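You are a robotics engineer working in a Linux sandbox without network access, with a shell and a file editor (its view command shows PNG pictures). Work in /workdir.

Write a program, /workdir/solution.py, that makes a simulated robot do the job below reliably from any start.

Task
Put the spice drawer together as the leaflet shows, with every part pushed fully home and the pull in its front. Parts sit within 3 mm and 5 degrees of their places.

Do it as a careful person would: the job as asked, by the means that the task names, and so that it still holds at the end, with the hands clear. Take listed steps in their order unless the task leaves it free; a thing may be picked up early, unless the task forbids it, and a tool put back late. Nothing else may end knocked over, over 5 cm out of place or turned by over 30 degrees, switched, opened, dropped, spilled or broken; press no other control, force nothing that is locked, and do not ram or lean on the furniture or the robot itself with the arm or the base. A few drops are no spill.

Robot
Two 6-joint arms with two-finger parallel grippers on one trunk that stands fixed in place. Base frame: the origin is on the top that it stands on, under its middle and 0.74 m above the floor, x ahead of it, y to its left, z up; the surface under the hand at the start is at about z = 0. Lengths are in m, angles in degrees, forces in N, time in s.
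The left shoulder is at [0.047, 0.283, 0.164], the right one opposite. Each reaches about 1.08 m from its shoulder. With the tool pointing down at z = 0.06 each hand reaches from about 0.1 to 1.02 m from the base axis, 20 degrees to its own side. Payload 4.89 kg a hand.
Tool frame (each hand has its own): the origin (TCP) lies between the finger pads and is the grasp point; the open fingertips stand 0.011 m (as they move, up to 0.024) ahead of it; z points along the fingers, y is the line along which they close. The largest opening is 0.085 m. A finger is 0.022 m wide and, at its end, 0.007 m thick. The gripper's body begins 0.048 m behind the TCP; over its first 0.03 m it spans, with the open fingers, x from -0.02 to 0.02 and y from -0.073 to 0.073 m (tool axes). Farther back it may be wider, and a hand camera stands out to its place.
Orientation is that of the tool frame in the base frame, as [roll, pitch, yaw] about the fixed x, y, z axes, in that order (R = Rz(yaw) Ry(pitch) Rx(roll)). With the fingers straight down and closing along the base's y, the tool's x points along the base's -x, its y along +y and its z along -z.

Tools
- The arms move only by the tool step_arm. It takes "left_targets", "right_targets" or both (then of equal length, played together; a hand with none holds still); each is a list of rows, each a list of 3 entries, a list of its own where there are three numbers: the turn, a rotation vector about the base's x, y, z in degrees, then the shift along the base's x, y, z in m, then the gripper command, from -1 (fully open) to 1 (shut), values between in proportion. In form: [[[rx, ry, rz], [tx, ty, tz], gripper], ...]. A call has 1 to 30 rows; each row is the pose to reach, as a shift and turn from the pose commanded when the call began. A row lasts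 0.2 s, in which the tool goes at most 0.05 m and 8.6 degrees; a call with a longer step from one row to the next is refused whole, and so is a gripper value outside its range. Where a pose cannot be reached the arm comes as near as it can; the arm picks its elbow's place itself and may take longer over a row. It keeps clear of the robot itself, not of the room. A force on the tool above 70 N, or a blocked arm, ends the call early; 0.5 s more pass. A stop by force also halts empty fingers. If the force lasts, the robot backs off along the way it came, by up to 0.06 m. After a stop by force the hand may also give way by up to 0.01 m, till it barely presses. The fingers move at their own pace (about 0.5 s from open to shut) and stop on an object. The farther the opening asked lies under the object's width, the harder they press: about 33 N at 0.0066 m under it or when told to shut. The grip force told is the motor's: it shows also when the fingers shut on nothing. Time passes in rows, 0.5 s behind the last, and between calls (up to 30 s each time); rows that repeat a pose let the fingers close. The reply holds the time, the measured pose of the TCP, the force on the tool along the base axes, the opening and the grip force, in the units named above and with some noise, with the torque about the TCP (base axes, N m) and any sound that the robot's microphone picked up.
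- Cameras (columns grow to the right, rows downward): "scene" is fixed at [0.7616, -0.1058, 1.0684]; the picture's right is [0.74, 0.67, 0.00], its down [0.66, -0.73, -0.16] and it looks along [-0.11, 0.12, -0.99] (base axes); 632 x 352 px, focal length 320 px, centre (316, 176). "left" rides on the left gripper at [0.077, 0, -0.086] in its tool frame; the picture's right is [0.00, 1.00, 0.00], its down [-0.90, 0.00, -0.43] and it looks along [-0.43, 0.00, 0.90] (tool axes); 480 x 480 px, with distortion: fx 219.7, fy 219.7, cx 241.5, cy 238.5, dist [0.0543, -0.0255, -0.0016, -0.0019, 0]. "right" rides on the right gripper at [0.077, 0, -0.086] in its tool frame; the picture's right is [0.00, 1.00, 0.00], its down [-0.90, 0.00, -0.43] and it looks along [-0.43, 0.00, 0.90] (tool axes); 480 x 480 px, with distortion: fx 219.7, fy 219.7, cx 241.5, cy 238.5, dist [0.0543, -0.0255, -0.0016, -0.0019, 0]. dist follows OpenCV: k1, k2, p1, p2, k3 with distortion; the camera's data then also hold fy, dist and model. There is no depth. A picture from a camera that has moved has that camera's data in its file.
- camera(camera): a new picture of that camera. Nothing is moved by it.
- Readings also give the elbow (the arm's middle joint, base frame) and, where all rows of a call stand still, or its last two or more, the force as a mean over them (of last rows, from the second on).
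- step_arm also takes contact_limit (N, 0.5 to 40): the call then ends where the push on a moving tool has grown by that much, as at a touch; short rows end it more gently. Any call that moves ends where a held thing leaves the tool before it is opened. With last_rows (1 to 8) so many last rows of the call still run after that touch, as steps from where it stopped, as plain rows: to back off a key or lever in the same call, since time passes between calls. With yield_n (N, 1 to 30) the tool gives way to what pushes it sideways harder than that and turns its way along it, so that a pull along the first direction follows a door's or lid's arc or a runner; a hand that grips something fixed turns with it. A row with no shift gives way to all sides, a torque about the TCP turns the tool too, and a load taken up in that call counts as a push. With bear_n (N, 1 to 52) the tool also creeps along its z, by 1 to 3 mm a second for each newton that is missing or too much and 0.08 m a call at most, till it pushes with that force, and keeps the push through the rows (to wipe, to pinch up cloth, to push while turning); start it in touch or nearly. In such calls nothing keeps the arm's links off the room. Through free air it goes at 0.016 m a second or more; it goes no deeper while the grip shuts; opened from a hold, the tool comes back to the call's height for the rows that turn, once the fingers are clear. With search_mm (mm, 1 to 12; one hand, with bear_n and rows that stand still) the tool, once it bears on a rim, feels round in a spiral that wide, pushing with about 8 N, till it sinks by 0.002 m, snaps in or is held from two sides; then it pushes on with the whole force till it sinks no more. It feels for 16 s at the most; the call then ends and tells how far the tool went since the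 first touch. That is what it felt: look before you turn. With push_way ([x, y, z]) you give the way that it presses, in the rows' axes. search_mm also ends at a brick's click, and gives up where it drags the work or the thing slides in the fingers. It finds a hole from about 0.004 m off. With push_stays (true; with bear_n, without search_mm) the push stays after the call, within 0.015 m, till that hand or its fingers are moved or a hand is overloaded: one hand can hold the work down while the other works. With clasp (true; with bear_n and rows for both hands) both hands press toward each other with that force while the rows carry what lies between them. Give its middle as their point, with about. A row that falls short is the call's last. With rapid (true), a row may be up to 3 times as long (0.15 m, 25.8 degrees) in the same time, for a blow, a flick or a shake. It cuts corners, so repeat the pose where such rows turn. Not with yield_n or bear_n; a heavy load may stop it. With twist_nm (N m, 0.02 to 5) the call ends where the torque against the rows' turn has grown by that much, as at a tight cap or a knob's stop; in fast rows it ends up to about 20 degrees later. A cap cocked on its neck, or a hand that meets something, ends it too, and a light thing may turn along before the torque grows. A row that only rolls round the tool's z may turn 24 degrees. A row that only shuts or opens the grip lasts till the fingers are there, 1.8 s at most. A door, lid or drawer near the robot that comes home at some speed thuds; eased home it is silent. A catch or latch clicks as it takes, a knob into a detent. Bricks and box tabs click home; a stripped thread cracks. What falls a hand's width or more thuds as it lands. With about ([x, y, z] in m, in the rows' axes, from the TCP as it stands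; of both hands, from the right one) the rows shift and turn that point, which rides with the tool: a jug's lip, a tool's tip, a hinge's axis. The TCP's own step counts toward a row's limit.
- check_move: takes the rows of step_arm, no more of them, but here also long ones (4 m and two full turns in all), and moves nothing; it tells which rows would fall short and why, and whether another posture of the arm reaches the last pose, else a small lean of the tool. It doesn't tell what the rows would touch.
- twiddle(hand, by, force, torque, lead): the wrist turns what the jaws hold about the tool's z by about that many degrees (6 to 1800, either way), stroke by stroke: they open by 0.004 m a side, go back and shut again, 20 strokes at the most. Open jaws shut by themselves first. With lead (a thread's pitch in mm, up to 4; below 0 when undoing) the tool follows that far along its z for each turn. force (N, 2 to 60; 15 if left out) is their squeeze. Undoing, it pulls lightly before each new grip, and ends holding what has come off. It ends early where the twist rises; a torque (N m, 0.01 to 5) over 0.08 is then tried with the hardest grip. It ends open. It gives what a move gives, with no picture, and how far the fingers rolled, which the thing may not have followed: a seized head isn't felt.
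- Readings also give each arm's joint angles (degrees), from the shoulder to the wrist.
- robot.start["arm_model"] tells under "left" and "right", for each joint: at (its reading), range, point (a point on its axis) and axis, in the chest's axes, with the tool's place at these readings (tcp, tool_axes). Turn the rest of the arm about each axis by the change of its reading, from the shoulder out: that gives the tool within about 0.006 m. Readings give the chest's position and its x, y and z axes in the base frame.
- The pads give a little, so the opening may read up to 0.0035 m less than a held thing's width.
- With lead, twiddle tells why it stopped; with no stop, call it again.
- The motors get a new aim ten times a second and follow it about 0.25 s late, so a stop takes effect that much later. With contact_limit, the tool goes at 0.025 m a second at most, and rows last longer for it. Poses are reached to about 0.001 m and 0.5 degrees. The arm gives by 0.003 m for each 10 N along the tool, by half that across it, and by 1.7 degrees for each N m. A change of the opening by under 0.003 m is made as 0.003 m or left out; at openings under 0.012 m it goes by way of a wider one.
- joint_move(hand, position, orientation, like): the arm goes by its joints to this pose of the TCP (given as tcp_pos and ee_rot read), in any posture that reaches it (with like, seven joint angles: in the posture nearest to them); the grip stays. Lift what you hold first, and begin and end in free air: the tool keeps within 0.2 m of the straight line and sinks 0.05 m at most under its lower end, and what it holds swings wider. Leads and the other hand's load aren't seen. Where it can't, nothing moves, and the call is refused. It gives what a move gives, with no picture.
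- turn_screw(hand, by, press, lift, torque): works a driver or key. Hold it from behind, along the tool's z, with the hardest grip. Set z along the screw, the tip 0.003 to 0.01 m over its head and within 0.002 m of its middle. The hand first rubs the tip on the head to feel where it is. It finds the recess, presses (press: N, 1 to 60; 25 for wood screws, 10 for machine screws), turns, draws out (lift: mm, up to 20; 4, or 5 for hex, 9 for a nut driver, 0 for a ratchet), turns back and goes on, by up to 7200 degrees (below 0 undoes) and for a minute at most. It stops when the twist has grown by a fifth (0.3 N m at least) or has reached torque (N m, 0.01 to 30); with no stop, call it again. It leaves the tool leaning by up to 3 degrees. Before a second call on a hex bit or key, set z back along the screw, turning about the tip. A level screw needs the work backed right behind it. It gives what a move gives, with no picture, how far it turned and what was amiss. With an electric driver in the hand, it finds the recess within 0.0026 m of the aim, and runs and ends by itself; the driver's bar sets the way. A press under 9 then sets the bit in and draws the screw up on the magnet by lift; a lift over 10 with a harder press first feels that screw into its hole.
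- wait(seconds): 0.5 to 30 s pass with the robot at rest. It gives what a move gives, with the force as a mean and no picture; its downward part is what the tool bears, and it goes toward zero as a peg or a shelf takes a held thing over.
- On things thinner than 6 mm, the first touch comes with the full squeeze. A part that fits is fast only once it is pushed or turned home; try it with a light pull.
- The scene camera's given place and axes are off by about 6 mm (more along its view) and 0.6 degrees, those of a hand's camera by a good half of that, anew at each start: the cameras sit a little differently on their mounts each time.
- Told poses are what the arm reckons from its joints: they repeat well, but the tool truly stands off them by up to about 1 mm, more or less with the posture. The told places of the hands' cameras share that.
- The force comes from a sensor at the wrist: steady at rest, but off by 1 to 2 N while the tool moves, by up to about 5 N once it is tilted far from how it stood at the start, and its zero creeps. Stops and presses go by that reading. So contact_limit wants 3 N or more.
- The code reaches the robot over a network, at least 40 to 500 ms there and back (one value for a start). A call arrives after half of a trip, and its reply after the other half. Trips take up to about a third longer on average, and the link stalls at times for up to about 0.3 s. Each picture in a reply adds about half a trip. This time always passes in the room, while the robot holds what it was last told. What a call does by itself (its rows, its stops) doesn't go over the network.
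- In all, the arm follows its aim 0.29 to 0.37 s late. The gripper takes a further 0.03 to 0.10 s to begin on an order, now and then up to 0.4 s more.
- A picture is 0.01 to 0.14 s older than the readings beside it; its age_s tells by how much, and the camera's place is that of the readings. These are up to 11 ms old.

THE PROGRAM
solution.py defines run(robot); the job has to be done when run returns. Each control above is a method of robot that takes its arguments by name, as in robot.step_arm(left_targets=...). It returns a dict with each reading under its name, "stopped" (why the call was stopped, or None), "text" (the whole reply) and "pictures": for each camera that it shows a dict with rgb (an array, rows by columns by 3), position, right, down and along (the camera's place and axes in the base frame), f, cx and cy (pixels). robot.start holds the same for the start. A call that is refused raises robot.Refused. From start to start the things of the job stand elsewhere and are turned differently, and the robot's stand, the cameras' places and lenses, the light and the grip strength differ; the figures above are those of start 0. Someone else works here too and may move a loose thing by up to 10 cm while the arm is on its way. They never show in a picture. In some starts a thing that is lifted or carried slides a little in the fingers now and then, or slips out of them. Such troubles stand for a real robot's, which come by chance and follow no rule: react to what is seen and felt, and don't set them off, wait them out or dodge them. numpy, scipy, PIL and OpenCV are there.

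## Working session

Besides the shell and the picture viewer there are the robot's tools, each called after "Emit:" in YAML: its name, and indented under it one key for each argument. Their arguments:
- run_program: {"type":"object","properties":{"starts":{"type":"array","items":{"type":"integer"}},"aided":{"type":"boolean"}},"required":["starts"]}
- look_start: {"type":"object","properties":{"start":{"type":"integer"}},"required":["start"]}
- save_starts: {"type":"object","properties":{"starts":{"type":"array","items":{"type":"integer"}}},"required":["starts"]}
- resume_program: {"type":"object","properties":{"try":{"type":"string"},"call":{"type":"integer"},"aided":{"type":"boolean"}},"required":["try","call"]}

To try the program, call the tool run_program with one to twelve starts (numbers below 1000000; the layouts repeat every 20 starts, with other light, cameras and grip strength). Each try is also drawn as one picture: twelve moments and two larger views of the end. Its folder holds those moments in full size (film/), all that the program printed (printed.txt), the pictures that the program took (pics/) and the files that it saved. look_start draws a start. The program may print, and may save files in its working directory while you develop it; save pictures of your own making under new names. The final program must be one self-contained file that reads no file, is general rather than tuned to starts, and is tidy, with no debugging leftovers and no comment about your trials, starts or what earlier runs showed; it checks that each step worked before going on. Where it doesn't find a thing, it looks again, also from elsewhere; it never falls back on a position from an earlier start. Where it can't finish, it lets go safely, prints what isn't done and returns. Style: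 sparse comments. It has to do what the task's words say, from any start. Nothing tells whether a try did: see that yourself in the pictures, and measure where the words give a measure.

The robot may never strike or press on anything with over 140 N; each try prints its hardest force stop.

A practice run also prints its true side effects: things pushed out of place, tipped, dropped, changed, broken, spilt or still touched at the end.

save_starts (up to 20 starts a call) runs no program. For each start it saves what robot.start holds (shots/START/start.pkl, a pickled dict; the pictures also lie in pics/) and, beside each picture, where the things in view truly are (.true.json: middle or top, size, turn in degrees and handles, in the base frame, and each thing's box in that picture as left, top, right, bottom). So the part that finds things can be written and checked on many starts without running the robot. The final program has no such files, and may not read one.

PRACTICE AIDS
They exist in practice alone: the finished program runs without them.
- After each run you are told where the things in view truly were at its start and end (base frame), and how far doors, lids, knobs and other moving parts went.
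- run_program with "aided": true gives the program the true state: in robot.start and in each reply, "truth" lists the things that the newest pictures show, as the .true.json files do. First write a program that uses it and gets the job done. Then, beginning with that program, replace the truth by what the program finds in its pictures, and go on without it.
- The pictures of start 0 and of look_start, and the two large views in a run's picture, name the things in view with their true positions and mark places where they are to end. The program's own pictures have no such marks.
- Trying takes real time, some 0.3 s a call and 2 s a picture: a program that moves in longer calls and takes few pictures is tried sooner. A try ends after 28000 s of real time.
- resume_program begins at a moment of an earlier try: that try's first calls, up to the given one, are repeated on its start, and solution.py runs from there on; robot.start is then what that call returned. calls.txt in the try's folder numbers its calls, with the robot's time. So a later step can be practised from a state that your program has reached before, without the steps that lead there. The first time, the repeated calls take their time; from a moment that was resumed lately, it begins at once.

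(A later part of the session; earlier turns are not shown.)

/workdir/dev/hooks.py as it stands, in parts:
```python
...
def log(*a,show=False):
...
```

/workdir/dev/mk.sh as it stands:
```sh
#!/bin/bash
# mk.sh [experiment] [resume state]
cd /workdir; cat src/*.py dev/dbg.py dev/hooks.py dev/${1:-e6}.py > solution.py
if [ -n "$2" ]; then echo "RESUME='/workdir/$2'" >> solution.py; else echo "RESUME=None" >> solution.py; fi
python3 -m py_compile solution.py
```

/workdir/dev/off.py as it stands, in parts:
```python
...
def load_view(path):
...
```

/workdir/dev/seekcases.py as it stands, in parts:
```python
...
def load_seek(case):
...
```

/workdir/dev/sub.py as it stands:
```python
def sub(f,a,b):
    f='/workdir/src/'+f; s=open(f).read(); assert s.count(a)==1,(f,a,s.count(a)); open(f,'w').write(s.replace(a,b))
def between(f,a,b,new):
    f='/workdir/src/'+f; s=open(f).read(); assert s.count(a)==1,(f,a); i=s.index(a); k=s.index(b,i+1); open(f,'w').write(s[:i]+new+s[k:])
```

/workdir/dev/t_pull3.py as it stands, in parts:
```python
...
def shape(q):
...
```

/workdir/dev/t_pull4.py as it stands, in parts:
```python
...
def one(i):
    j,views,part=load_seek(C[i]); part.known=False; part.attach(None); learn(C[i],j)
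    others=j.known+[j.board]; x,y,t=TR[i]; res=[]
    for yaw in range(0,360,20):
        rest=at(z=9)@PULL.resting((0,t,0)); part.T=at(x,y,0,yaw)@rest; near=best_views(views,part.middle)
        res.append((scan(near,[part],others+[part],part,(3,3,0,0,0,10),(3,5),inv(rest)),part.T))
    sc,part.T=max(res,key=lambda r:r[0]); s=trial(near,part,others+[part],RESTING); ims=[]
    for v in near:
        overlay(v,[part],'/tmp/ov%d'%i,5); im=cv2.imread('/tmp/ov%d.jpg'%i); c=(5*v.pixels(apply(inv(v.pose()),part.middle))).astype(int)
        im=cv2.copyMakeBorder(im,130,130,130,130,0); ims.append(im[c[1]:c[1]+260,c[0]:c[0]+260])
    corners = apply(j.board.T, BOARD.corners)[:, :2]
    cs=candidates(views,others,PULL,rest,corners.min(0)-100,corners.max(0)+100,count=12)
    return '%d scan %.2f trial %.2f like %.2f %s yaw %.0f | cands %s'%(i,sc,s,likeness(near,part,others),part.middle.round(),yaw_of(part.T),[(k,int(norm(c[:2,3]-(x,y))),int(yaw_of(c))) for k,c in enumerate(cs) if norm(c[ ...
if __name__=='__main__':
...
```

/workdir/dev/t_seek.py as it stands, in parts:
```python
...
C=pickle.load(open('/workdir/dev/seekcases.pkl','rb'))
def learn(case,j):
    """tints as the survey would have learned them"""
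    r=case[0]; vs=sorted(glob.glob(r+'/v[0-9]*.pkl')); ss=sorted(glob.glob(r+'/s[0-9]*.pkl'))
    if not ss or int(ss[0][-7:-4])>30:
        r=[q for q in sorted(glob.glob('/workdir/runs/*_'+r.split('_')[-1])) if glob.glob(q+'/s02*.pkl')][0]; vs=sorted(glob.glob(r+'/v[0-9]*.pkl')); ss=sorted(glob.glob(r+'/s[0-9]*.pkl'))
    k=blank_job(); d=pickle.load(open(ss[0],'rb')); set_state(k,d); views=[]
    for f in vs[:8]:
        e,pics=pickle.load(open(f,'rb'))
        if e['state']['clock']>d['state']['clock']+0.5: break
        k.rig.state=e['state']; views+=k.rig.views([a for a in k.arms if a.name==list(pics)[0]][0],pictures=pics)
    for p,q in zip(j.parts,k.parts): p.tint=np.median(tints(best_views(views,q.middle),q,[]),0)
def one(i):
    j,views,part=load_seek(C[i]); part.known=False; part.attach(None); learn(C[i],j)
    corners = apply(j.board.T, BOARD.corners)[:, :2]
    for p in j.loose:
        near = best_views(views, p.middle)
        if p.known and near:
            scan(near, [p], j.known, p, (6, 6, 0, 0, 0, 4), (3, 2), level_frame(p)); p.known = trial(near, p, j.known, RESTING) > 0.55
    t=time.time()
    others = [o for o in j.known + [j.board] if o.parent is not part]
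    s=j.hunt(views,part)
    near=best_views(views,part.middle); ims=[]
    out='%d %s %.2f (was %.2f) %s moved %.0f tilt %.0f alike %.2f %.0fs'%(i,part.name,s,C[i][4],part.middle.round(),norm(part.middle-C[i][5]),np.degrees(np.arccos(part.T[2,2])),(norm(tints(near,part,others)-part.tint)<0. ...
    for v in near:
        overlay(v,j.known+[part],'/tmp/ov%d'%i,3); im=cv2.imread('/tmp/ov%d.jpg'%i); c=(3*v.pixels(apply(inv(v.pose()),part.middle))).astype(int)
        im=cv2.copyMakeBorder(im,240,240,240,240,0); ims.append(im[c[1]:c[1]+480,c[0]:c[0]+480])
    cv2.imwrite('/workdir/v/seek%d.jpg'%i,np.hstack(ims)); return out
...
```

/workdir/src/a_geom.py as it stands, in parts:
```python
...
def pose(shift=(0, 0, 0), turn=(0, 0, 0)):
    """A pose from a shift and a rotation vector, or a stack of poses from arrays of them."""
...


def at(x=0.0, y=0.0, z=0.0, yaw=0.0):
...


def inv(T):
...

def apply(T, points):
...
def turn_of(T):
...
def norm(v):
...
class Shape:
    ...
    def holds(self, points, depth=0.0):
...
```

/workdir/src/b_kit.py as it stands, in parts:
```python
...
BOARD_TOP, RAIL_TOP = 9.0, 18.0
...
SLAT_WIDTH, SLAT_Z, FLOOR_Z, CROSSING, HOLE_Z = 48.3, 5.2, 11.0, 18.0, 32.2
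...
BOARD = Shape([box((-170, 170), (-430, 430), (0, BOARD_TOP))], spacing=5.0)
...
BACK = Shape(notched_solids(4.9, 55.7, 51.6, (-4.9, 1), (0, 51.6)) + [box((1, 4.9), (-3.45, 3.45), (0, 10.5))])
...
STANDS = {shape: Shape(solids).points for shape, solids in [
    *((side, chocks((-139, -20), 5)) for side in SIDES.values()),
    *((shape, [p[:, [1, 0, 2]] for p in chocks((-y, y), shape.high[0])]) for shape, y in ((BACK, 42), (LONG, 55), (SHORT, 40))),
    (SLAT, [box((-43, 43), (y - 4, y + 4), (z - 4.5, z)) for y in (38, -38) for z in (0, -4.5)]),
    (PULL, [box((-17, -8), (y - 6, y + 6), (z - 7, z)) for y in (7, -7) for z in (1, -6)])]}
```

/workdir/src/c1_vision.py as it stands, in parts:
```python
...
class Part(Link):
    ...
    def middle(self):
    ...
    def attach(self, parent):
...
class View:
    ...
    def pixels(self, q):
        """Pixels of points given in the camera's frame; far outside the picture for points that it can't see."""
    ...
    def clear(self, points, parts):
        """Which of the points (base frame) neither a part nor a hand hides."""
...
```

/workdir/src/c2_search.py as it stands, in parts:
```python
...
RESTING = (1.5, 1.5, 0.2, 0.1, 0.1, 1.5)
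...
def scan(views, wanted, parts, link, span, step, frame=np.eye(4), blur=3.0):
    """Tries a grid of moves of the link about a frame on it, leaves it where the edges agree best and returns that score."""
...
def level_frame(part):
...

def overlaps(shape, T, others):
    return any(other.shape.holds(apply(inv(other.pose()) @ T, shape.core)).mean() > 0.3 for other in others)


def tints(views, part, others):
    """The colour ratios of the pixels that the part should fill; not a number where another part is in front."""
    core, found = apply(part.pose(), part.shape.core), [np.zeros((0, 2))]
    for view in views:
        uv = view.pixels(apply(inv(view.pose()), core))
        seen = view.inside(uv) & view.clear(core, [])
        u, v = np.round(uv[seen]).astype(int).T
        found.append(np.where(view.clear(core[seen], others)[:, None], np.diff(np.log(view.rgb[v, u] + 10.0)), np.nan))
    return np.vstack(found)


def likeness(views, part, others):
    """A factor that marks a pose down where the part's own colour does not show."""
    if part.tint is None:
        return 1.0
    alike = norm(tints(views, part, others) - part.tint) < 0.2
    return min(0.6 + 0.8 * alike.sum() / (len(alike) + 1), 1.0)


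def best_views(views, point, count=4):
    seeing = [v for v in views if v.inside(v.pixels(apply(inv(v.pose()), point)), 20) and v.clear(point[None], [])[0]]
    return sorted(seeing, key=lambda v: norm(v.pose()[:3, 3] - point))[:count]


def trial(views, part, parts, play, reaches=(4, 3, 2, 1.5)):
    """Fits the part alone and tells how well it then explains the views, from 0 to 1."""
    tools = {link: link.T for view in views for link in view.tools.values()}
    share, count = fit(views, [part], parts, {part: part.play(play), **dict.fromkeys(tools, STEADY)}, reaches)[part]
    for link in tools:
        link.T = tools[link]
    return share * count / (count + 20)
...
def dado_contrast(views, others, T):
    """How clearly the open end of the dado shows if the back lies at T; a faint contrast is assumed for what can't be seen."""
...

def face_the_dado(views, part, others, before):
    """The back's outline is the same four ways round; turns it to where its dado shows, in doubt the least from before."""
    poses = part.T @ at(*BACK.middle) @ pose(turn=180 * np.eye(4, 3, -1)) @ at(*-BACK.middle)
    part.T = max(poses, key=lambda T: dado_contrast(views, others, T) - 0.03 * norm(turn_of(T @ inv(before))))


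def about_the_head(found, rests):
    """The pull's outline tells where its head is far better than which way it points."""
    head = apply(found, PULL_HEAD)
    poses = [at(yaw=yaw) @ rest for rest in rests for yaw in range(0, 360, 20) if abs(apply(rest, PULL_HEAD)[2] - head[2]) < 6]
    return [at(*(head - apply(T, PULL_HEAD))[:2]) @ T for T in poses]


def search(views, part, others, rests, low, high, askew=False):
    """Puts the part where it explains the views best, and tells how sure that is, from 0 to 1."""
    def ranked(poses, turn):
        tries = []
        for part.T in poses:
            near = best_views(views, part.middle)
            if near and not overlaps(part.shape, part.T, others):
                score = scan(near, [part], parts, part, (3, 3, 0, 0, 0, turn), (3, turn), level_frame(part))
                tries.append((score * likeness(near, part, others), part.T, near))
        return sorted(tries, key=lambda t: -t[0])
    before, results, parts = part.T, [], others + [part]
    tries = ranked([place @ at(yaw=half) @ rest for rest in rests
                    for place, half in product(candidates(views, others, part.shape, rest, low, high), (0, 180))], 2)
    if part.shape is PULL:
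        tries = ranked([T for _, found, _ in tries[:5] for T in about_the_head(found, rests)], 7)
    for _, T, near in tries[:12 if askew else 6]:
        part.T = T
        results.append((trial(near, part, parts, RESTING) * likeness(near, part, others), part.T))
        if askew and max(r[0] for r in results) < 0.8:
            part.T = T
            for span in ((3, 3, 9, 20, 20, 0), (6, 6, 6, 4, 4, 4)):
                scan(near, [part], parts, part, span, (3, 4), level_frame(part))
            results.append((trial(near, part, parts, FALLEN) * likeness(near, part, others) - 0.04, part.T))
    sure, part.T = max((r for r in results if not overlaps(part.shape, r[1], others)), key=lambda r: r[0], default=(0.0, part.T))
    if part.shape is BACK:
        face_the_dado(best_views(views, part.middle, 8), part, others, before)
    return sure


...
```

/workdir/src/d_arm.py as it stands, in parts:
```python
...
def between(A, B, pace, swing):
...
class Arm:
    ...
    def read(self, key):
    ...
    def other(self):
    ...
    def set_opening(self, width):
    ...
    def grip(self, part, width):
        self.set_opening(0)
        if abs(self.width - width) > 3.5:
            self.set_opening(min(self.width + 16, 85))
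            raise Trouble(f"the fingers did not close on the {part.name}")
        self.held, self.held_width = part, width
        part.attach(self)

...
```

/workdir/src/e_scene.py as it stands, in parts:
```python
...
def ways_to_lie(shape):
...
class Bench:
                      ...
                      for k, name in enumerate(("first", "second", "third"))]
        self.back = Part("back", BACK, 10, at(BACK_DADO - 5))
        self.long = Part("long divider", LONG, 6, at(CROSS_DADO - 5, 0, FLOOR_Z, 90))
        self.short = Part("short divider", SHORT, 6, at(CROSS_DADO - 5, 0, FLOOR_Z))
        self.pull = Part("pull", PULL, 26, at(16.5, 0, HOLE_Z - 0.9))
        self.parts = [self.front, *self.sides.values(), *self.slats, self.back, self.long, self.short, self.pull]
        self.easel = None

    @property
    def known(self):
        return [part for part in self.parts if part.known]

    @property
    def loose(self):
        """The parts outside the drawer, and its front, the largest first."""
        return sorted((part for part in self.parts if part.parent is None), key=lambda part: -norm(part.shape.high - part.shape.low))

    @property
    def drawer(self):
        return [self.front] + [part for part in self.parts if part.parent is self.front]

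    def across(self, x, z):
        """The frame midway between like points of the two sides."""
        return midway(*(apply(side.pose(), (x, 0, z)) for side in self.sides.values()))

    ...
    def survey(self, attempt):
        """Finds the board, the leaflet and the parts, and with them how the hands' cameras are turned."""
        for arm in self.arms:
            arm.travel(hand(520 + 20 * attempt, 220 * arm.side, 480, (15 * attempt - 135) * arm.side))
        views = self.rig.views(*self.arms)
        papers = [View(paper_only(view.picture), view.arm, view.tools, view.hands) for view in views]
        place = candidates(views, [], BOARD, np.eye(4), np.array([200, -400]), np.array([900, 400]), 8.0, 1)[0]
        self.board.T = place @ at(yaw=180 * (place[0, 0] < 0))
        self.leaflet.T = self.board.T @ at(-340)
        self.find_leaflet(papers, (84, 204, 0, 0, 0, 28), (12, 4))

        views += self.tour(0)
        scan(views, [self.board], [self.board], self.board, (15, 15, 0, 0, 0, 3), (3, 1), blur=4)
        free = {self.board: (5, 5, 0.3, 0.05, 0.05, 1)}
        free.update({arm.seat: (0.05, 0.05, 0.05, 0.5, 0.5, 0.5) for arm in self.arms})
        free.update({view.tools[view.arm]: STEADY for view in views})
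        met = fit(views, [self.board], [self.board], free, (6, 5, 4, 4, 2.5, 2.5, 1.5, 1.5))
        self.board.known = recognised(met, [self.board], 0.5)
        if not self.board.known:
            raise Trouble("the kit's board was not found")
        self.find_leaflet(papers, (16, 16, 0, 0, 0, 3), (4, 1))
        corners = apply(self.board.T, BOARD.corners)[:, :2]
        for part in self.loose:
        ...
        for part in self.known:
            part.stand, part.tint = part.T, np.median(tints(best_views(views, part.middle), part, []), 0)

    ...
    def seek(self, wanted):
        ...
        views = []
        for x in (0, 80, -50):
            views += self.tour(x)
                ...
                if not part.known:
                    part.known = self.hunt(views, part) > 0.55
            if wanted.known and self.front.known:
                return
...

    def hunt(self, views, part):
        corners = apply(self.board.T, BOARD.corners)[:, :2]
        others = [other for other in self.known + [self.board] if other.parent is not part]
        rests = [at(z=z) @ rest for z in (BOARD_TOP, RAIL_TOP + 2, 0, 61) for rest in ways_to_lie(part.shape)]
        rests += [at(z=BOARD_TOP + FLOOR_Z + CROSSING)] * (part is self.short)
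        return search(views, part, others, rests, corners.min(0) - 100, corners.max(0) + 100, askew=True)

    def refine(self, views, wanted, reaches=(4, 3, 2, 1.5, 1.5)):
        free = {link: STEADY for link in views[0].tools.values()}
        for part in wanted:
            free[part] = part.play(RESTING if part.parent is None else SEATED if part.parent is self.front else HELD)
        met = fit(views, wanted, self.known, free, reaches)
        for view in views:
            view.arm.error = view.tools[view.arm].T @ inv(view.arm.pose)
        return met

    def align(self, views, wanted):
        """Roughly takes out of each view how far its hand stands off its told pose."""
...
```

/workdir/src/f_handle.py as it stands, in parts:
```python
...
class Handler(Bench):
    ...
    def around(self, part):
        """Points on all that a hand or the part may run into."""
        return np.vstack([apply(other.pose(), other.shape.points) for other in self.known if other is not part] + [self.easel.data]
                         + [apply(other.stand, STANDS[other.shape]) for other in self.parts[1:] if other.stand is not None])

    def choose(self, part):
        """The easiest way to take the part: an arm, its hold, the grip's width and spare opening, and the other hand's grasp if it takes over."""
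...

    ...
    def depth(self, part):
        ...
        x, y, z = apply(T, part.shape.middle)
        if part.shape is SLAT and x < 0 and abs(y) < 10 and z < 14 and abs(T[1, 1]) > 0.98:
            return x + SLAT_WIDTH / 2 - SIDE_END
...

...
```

```bash
cd /workdir; cat > dev/t_near.py <<'EOF'
exec(open('/workdir/dev/t_seek.py').read().split("def one")[0])
def one(a):
    i,x,y,r=map(int,a.split(','))
    j,views,part=load_seek(C[i]); part.known=False; part.attach(None)
    for p in j.loose:
        near = best_views(views, p.middle)
        if p.known and near:
            scan(near, [p], j.known, p, (6, 6, 0, 0, 0, 4), (3, 2), level_frame(p)); p.known = trial(near, p, j.known, RESTING) > 0.55
    t=time.time()
    others = [o for o in j.known + [j.board] if o.parent is not part]
    rests = [at(z=z) @ rest for z in (BOARD_TOP, RAIL_TOP + 2, 0, 61) for rest in ways_to_lie(part.shape)]
    s=search(views, part, others, rests, np.array([x-r,y-r]), np.array([x+r,y+r]), askew=True)
    near=best_views(views,part.middle)
    return '%s %s %.2f (was %.2f) %s tilt %.0f alike %.2f %.0fs'%(a,part.name,s,C[i][4],part.middle.round(),np.degrees(np.arccos(part.T[2,2])),(norm(tints(near,part,others)-part.tint)<0.2).mean(),time.time()-t)
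with Pool(2) as P:
    for o in P.imap(one,sys.argv[1:]): print(o,flush=True)
EOF
OMP_NUM_THREADS=1 python3 dev/t_near.py 223,444,171,20 223,400,150,150 222,456,245,20 222,450,245,130 255,507,395,20 255,500,395,130 256,505,293,20 256,450,260,150
```

```text
223,444,171,20 back 0.84 (was 0.58) [445. 170.  32.] tilt 40 alike 1.00 21s
223,400,150,150 back 0.51 (was 0.58) [306.  31.   5.] tilt 90 alike 1.00 31s
222,456,245,20 long divider 0.43 (was 0.66) [457. 245.  27.] tilt 26 alike 0.37 29s
222,450,245,130 long divider 0.43 (was 0.66) [322. 125.  15.] tilt 52 alike 0.16 26s
255,507,395,20 long divider 0.45 (was 0.50) [508. 396.  26.] tilt 31 alike 0.34 27s
255,500,395,130 long divider 0.52 (was 0.50) [368. 256.  13.] tilt 51 alike 0.33 26s
256,505,293,20 back 0.87 (was 0.61) [505. 294.  38.] tilt 96 alike 0.73 13s
256,450,260,150 back 0.87 (was 0.61) [505. 294.  38.] tilt 96 alike 0.73 15s
```

```bash
cd /workdir; cat > dev/t_d3.py <<'EOF'
exec(open('/workdir/dev/t_seek.py').read().split("def one")[0])
j,views,part=load_seek(C[258])
k=load_view('/workdir/runs/061_start197/v049.pkl'); part.T=k.back.T
others=[o for o in k.known+[k.board] if o is not k.back and o.parent is not k.back]
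print([o.name for o in others])
poses = part.T @ at(*BACK.middle) @ pose(turn=180 * np.eye(4, 3, -1)) @ at(*-BACK.middle)
near=best_views(views,part.middle,8); ims=[]
for T in poses: print(T[:3,0].round(1),T[:3,2].round(1),round(dado_contrast(near,others,T),1),[round(2*dado_contrast([v],others,T)-8) for v in near])
for v in near:
    c=(3*v.pixels(apply(inv(v.pose()),part.middle))).astype(int); im=cv2.resize(v.rgb[:,:,::-1],None,fx=3,fy=3,interpolation=cv2.INTER_CUBIC)
    im=cv2.copyMakeBorder(im,240,240,240,240,0); ims.append(im[c[1]:c[1]+480,c[0]:c[0]+480])
cv2.imwrite('/workdir/v/m.png',np.hstack(ims[:4]))
EOF
python3 dev/t_d3.py
```

```text
['front', 'right side', 'left side', 'first slat', 'second slat', 'third slat', 'short divider', 'pull', 'board']
[ 0.1  0.4 -0.9] [-0.9  0.5  0.1] 8.0 [8, 8, 8, 8]
[ 0.1  0.4 -0.9] [ 0.9 -0.5 -0.1] 8.0 [8, 8, 8, 8]
[-0.1 -0.4  0.9] [ 0.9 -0.5 -0.1] 1.1 [-4, 2, 0, -1]
[-0.1 -0.4  0.9] [-0.9  0.5  0.1] 1.5 [2, -2, 0, 0]
```

View /workdir/v/m.png

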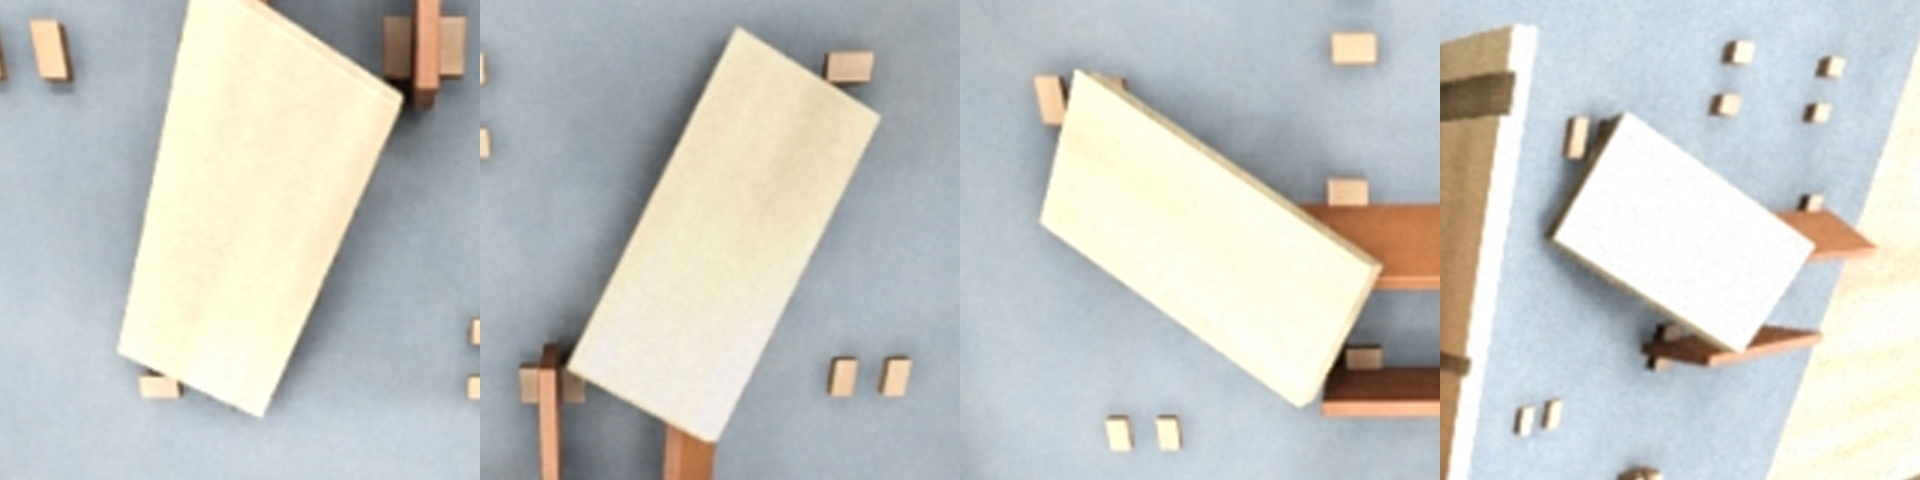

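```bash
cd /workdir; python3 - <<'EOF'
exec(open('dev/sub.py').read())
between('c2_search.py','def overlaps(','def tints(','''def can_lie(shape, T, others):
    """Whether the shape would neither be inside another there nor hang in the air."""
    inside = any(other.shape.holds(apply(inv(other.pose()) @ T, shape.core)).mean() > 0.3 for other in others)
    borne = any(other.shape.holds(apply(inv(other.pose()) @ T, shape.points), -8).any() for other in others)
    return not inside and (borne or apply(T, shape.corners)[:, 2].min() < RAIL_TOP + 12)


''')
between('c2_search.py','def tints(','def likeness(','''def tints(views, points, others):
    """Per view, the colour ratios at the points; not a number where they can't be seen."""
    found = np.full((len(views), len(points), 2), np.nan)
    for tint, view in zip(found, views):
        uv = view.pixels(apply(inv(view.pose()), points))
        seen = view.inside(uv) & view.clear(points, others)
        u, v = np.round(uv[seen]).astype(int).T
        tint[seen] = np.diff(np.log(view.rgb[v, u] + 10.0))
    return found


''')
between('c2_search.py','def likeness(','def best_views(','''def likeness(views, part, others):
    """A factor that marks a pose down where the part's own colour does not show."""
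    if part.tint is None:
        return 1.0
    core = apply(part.pose(), part.shape.core)
    alike = norm(tints(views, core, others) - part.tint) < 0.2
    return min(0.6 + 0.8 * alike.sum() / (np.isfinite(tints(views, core, [])[..., 0]).sum() + 1), 1.0)


def patch_of_colour(views, part, others, board):
    """The place on the board where most of the part's colour shows that no other part accounts for."""
    x, y = np.meshgrid(*(np.arange(15 - half, half - 14, 4.0) for half in BOARD.high[:2]))
    points = apply(board.T, np.c_[x.ravel(), y.ravel(), np.full(x.size, RAIL_TOP + 3)])
    off = norm(tints(views, points, others) - part.tint)
    share = ((off < 0.2).sum(0) / (np.isfinite(off).sum(0) + 1)) ** 2
    return points[cv2.GaussianBlur(share.reshape(x.shape), (0, 0), norm(part.shape.high - part.middle * 0 - part.shape.middle) / 12).argmax(), :2]


'''.replace(' - part.middle * 0',''))
sub('c2_search.py','if near and not overlaps(part.shape, part.T, others):','if near and can_lie(part.shape, part.T, others):')
sub('c2_search.py','if not overlaps(part.shape, r[1], others))','if can_lie(part.shape, r[1], others))')
sub('c2_search.py','before, results, parts = part.T, [], others + [part]','results, parts = [], others + [part]')
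sub('c2_search.py','part, others, before)\n    return sure','part, others)\n    return sure')
between('c2_search.py','def face_the_dado(','def about_the_head(','''def face_the_dado(views, part, others):
    """The back's outline is the same four ways round; turns it to where its dado shows, in doubt the least from how it stood."""
    before = part.T if part.stand is None else part.stand
    poses = part.T @ at(*BACK.middle) @ pose(turn=180 * np.eye(4, 3, -1)) @ at(*-BACK.middle)
    part.T = max(poses, key=lambda T: dado_contrast(views, others, T) - 0.03 * norm(turn_of(T @ inv(before))))


''')
sub('e_scene.py','''            part.stand, part.tint = part.T, np.median(tints(best_views(views, part.middle), part, []), 0)''',
'''            colours = tints(best_views(views, part.middle), apply(part.T, part.shape.core), [])
            part.stand, part.tint = part.T, np.nanmedian(colours, (0, 1))''')
sub('e_scene.py','for x in (0, 80, -50):','for x, least in ((0, 0.7), (80, 0.62), (-50, 0.55)):')
sub('e_scene.py','self.hunt(views, part) > 0.55','self.hunt(views, part) > least')
between('e_scene.py','    def hunt(','    def refine(','''    def hunt(self, views, part):
        """Searches for a part however it lies, first where its colour shows; tells how sure the find is."""
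        corners = apply(self.board.T, BOARD.corners)[:, :2]
        others = [other for other in self.known + [self.board] if other.parent is not part]
        rests = [at(z=z) @ rest for z in (BOARD_TOP, RAIL_TOP + 2, 0, 61) for rest in ways_to_lie(part.shape)]
        rests += [at(z=BOARD_TOP + FLOOR_Z + CROSSING)] * (part is self.short)
        regions, finds = [(corners.min(0) - 100, corners.max(0) + 100)], []
        if part.tint is not None:
            regions.insert(0, patch_of_colour(views, part, others, self.board) + [[-25], [25]])
        for low, high in regions:
            finds.append((search(views, part, others, rests, low, high, askew=True), part.T))
            if finds[-1][0] > 0.8:
                break
        sure, part.T = max(finds, key=lambda find: find[0])
        return sure

''')
sub('d_arm.py','''            self.set_opening(min(self.width + 16, 85))
''','''            if self.width > 2:
                self.set_opening(min(self.width + 16, 85))
''')
EOF
python3 - <<'EOF'
import re
s=open('/workdir/dev/t_seek.py').read()
s=s.replace("p.tint=np.median(tints(best_views(views,q.middle),q,[]),0)","p.tint=np.nanmedian(tints(best_views(views,q.middle),apply(q.T,q.shape.core),[]),(0,1))")
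s=s.replace("(norm(tints(near,part,others)-part.tint)<0.2).mean()","likeness(near,part,others)")
s=s.replace("    s=j.hunt(views,part)\n","    P=patch_of_colour(views,part,others,j.board); s=j.hunt(views,part)\n").replace("    for v in near:\n        overlay","    out+=' patch %.0f'%norm(P-part.middle[:2])+(' x%s z%s'%(part.T[:3,0].round(1),part.T[:3,2].round(1)) if part is j.back else '')\n    for v in near:\n        overlay")
open('/workdir/dev/t_seek.py','w').write(s)
EOF
time OMP_NUM_THREADS=1 python3 dev/t_seek.py 223 256 258 207 208 217 86 110 155 91 252 244
```

```text
223 back 0.84 (was 0.58) [445. 170.  32.] moved 273 tilt 40 alike 1.00 12s patch 11 x[ 0.8  0.  -0.6] z[0.6 0.  0.8]
256 back 0.88 (was 0.61) [505. 294.  38.] moved 224 tilt 96 alike 1.00 12s patch 5 x[ 0.1  0.4 -0.9] z[ 0.9 -0.5 -0.1]
258 back 0.90 (was 0.89) [505. 294.  38.] moved 0 tilt 95 alike 1.00 11s patch 10 x[ 0.1  0.4 -0.9] z[ 0.9 -0.5 -0.1]
207 back 0.65 (was 0.66) [384. 311.  14.] moved 0 tilt 90 alike 0.73 58s patch 312 x[ 0. -0.  1.] z[-1.   0.1  0. ]
208 pull 0.78 (was 0.77) [577. 184.  19.] moved 0 tilt 18 alike 1.00 123s patch 3
217 short divider 0.66 (was 0.77) [567. 236.  27.] moved 1 tilt 23 alike 0.97 57s patch 289
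86 pull 0.33 (was 0.35) [ 634. -290.   13.] moved 374 tilt 0 alike 1.00 99s patch 32
110 pull 0.79 (was 0.43) [682. 154.  19.] moved 12 tilt 18 alike 1.00 90s patch 5
155 pull 0.77 (was 0.42) [547. 143.  20.] moved 12 tilt 18 alike 1.00 81s patch 5
91 pull 0.37 (was 0.35) [668.  47.  18.] moved 0 tilt 86 alike 1.00 91s patch 5
252 first slat 0.77 (was 0.77) [ 487. -142.   19.] moved 0 tilt 7 alike 1.00 37s patch 1
244 right side 0.78 (was 0.78) [523.  58.  14.] moved 0 tilt 90 alike 1.00 76s patch 52
real	6m46.831s
user	12m7.759s
sys	0m20.702s
```

```bash
cd /workdir; diff -r bak/src_061 src | grep -c '^[<>]'; cat src/*.py > /tmp/all.py; python3 -m py_compile /tmp/all.py && echo compiles; grep -n "overlaps\|tints(" src/*.py | cut -c1-160; sed -n '/def patch_of_colour/,/^def best_views/p' src/c2_search.py; tail -2 solution.py; ls runs | tail -2
```

```text
71
compiles
src/c2_search.py:101:def tints(views, points, others):
src/c2_search.py:117:    alike = norm(tints(views, core, others) - part.tint) < 0.2
src/c2_search.py:118:    return min(0.6 + 0.8 * alike.sum() / (np.isfinite(tints(views, core, [])[..., 0]).sum() + 1), 1.0)
src/c2_search.py:125:    off = norm(tints(views, points, others) - part.tint)
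src/e_scene.py:132:            colours = tints(best_views(views, part.middle), apply(part.T, part.shape.core), [])
def patch_of_colour(views, part, others, board):
    """The place on the board where most of the part's colour shows that no other part accounts for."""
    x, y = np.meshgrid(*(np.arange(15 - half, half - 14, 4.0) for half in BOARD.high[:2]))
    points = apply(board.T, np.c_[x.ravel(), y.ravel(), np.full(x.size, RAIL_TOP + 3)])
    off = norm(tints(views, points, others) - part.tint)
    share = ((off < 0.2).sum(0) / (np.isfinite(off).sum(0) + 1)) ** 2
    return points[cv2.GaussianBlur(share.reshape(x.shape), (0, 0), norm(part.shape.high - part.shape.middle) / 12).argmax(), :2]


def best_views(views, point, count=4):
    return rows
RESUME=None
061_start195
061_start197
```

```bash
cd /workdir; python3 - <<'EOF'
exec(open('dev/sub.py').read())
sub('f_handle.py','abs(y) < 10 and z < 14','abs(y) < 10 and z < 12')
EOF
time OMP_NUM_THREADS=1 timeout 560 python3 dev/t_seek.py 202 203 204 206 209 210 212 213 214 216 219 221 239 240 241 243 247 249 253 254 259 262 | cut -c1-130
```

```text
202 right side 0.85 (was 0.90) [524. 205.  35.] moved 0 tilt 0 alike 1.00 12s patch 31
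203 left side 0.85 (was 0.85) [512. -88.  17.] moved 0 tilt 97 alike 1.00 13s patch 2
204 long divider 0.88 (was 0.88) [483. 130.  17.] moved 0 tilt 104 alike 1.00 42s patch 260
206 right side 0.80 (was 0.81) [524. 134.  14.] moved 0 tilt 90 alike 1.00 80s patch 47
209 second slat 0.88 (was 0.88) [581.  48.  22.] moved 0 tilt 7 alike 1.00 16s patch 201
210 second slat 0.78 (was 0.78) [ 553. -155.   12.] moved 1 tilt 0 alike 1.00 40s patch 9
212 back 0.83 (was 0.83) [359. 222.  10.] moved 0 tilt 101 alike 1.00 42s patch 566 x[-0.2 -0.   1. ] z[-1.  -0.  -0.2]
213 long divider 0.84 (was 0.84) [475. 345.  15.] moved 0 tilt 102 alike 1.00 42s patch 314
214 right side 0.85 (was 0.82) [526. 199.  14.] moved 0 tilt 90 alike 1.00 12s patch 9
216 long divider 0.85 (was 0.85) [545. 183.  20.] moved 0 tilt 61 alike 1.00 48s patch 238
219 right side 0.90 (was 0.90) [476.  83.  35.] moved 0 tilt 0 alike 1.00 11s patch 22
221 first slat 0.82 (was 0.84) [ 408. -351.   22.] moved 1 tilt 3 alike 1.00 4s patch 12
239 second slat 0.82 (was 0.82) [ 633. -223.   23.] moved 0 tilt 0 alike 1.00 2s patch 17
240 long divider 0.87 (was 0.87) [218. 145.  33.] moved 0 tilt 5 alike 1.00 62s patch 259
241 left side 0.79 (was 0.79) [ 524. -161.   16.] moved 0 tilt 90 alike 1.00 87s patch 13
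243 long divider 0.85 (was 0.85) [485. 345.  17.] moved 0 tilt 106 alike 1.00 51s patch 307
247 long divider 0.81 (was 0.81) [505. 221.  27.] moved 0 tilt 0 alike 1.00 46s patch 283
249 short divider 0.81 (was 0.81) [553. 153.  27.] moved 0 tilt 0 alike 1.00 35s patch 218
253 second slat 0.91 (was 0.92) [ 554. -154.   12.] moved 0 tilt 0 alike 1.00 2s patch 4
254 long divider 0.88 (was 0.88) [475. 266.  17.] moved 0 tilt 101 alike 1.00 9s patch 17
259 long divider 0.89 (was 0.89) [508. 396.  26.] moved 0 tilt 33 alike 1.00 46s patch 298
262 long divider 0.51 (was 0.51) [530. 133.  64.] moved 0 tilt 90 alike 1.00 51s patch 43
real	6m32.875s
user	12m23.795s
sys	0m22.961s
```

```bash
cd /workdir; python3 - <<'EOF'
exec(open('dev/sub.py').read())
between('c2_search.py','def patch_of_colour(','def best_views(','''def patch_of_colour(views, part, others, board, stands):
    """The place on the board where most of the part's colour shows that neither another part nor a stand accounts for."""
    x, y = np.meshgrid(*(np.arange(-half, half, 4.0) for half in BOARD.high[:2]))
    points = apply(board.T, np.c_[x.ravel(), y.ravel(), np.full(x.size, RAIL_TOP + 3)])
    off = norm(tints(views, points, others) - part.tint)
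    share = ((off < 0.2).sum(0) / (np.isfinite(off).sum(0) + 1)) ** 2
    share *= cKDTree(np.vstack(stands + [apply(board.T, BOARD.points)])[:, :2]).query(points[:, :2])[0] > 7
    return points[cv2.GaussianBlur(share.reshape(x.shape), (0, 0), norm(part.shape.high - part.shape.middle) / 12).argmax(), :2]


''')
sub('e_scene.py','patch_of_colour(views, part, others, self.board)','patch_of_colour(views, part, others, self.board, self.stands)')
sub('e_scene.py','if finds[-1][0] > 0.8:','if finds[-1][0] > 0.75:')
sub('e_scene.py','''    def across(self, x, z):''','''    @property
    def stands(self):
        return [apply(part.stand, STANDS[part.shape]) for part in self.parts[1:] if part.stand is not None]

    def across(self, x, z):''')
between('f_handle.py','        return np.vstack([apply(other.pose(), other.shape.points)','    def choose(','''        return np.vstack([apply(other.pose(), other.shape.points) for other in self.known if other is not part] + [self.easel.data] + self.stands)

''')
EOF
sed -i 's/patch_of_colour(views,part,others,j.board)/patch_of_colour(views,part,others,j.board,j.stands)/' dev/t_seek.py
time OMP_NUM_THREADS=1 timeout 500 python3 dev/t_seek.py 204 207 212 213 216 217 223 243 249 259 208 256 | cut -c1-100
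```

```text
204 long divider 0.88 (was 0.88) [483. 130.  17.] moved 0 tilt 104 alike 1.00 57s patch 247
207 back 0.65 (was 0.66) [384. 311.  14.] moved 0 tilt 90 alike 0.73 77s patch 315 x[ 0. -0.  1.] z[
212 back 0.83 (was 0.83) [359. 222.  10.] moved 0 tilt 101 alike 1.00 50s patch 705 x[-0.2 -0.   1. 
213 long divider 0.84 (was 0.84) [475. 345.  15.] moved 0 tilt 102 alike 1.00 61s patch 315
216 long divider 0.85 (was 0.85) [545. 183.  20.] moved 0 tilt 61 alike 1.00 60s patch 237
217 short divider 0.66 (was 0.77) [567. 236.  27.] moved 1 tilt 23 alike 0.97 78s patch 288
223 back 0.84 (was 0.58) [445. 170.  32.] moved 273 tilt 40 alike 1.00 17s patch 20 x[ 0.8  0.  -0.6
243 long divider 0.85 (was 0.85) [485. 345.  17.] moved 0 tilt 106 alike 1.00 73s patch 307
249 short divider 0.81 (was 0.81) [553. 153.  27.] moved 0 tilt 0 alike 1.00 57s patch 212
259 long divider 0.89 (was 0.89) [508. 396.  26.] moved 0 tilt 33 alike 1.00 66s patch 298
208 pull 0.78 (was 0.77) [577. 184.  19.] moved 0 tilt 18 alike 1.00 74s patch 10
256 back 0.86 (was 0.61) [505. 294.  38.] moved 224 tilt 95 alike 1.00 14s patch 3 x[ 0.1  0.4 -0.9]
real	5m52.248s
user	11m1.141s
sys	0m21.082s
```

```bash
cd /workdir; sed -i 's/np.full(x.size, RAIL_TOP + 3)/np.full(x.size, BOARD_TOP + 6)/' src/c2_search.py; cat > dev/t_patch.py <<'EOF'
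exec(open('/workdir/dev/t_seek.py').read().split("def one")[0])
def one(i):
    j,views,part=load_seek(C[i]); part.known=False; part.attach(None)
    if part.tint is None: learn(C[i],j)
    others = [o for o in j.known + [j.board] if o.parent is not part]
    return '%d %s %.0f'%(i,part.name,norm(patch_of_colour(views,part,others,j.board,j.stands)-C[i][5][:2]))
with Pool(2) as P: print(' | '.join(P.map(one,[i for i in range(202,262) if C[i][4]>0.75])))
EOF
OMP_NUM_THREADS=1 python3 dev/t_patch.py
```

```text
202 right side 1 | 203 left side 9 | 204 long divider 35 | 205 long divider 35 | 206 right side 45 | 208 pull 10 | 209 second slat 204 | 210 second slat 6 | 211 second slat 7 | 212 back 22 | 213 long divider 11 | 214 right side 7 | 215 right side 16 | 216 long divider 33 | 217 short divider 93 | 218 long divider 31 | 219 right side 1 | 220 right side 5 | 221 first slat 3 | 239 second slat 2 | 240 long divider 44 | 241 left side 14 | 242 third slat 3 | 243 long divider 10 | 244 right side 47 | 245 second slat 11 | 246 third slat 30 | 247 long divider 23 | 248 long divider 3 | 249 short divider 6 | 250 left side 18 | 251 right side 36 | 252 first slat 19 | 253 second slat 9 | 254 long divider 13 | 258 back 3 | 259 long divider 6 | 260 long divider 8 | 261 long divider 4
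```

```bash
cd /workdir; python3 - <<'EOF'
exec(open('dev/sub.py').read())
sub('e_scene.py','''            regions.insert(0, patch_of_colour(views, part, others, self.board, self.stands) + [[-25], [25]])
''','''            patch, reach = patch_of_colour(views, part, others, self.board, self.stands), 16 + 0.2 * np.ptp(part.shape.corners, axis=0).max()
            regions.insert(0, (patch - reach, patch + reach))
''')
EOF
OMP_NUM_THREADS=1 timeout 300 python3 dev/t_seek.py 223 244 110 240 | cut -c1-90; cp -r src bak/src_062; sed -i 's/^SEED=7/SEED=19/' dev/e12.py; dev/mk.sh e12
```

```text
223 back 0.84 (was 0.58) [445. 170.  32.] moved 273 tilt 40 alike 1.00 32s patch 20 x[ 0.8
244 right side 0.78 (was 0.78) [523.  58.  14.] moved 0 tilt 90 alike 1.00 56s patch 51
110 pull 0.79 (was 0.43) [682. 154.  19.] moved 12 tilt 18 alike 1.00 65s patch 7
240 long divider 0.88 (was 0.87) [218. 145.  33.] moved 0 tilt 5 alike 1.00 14s patch 44
```

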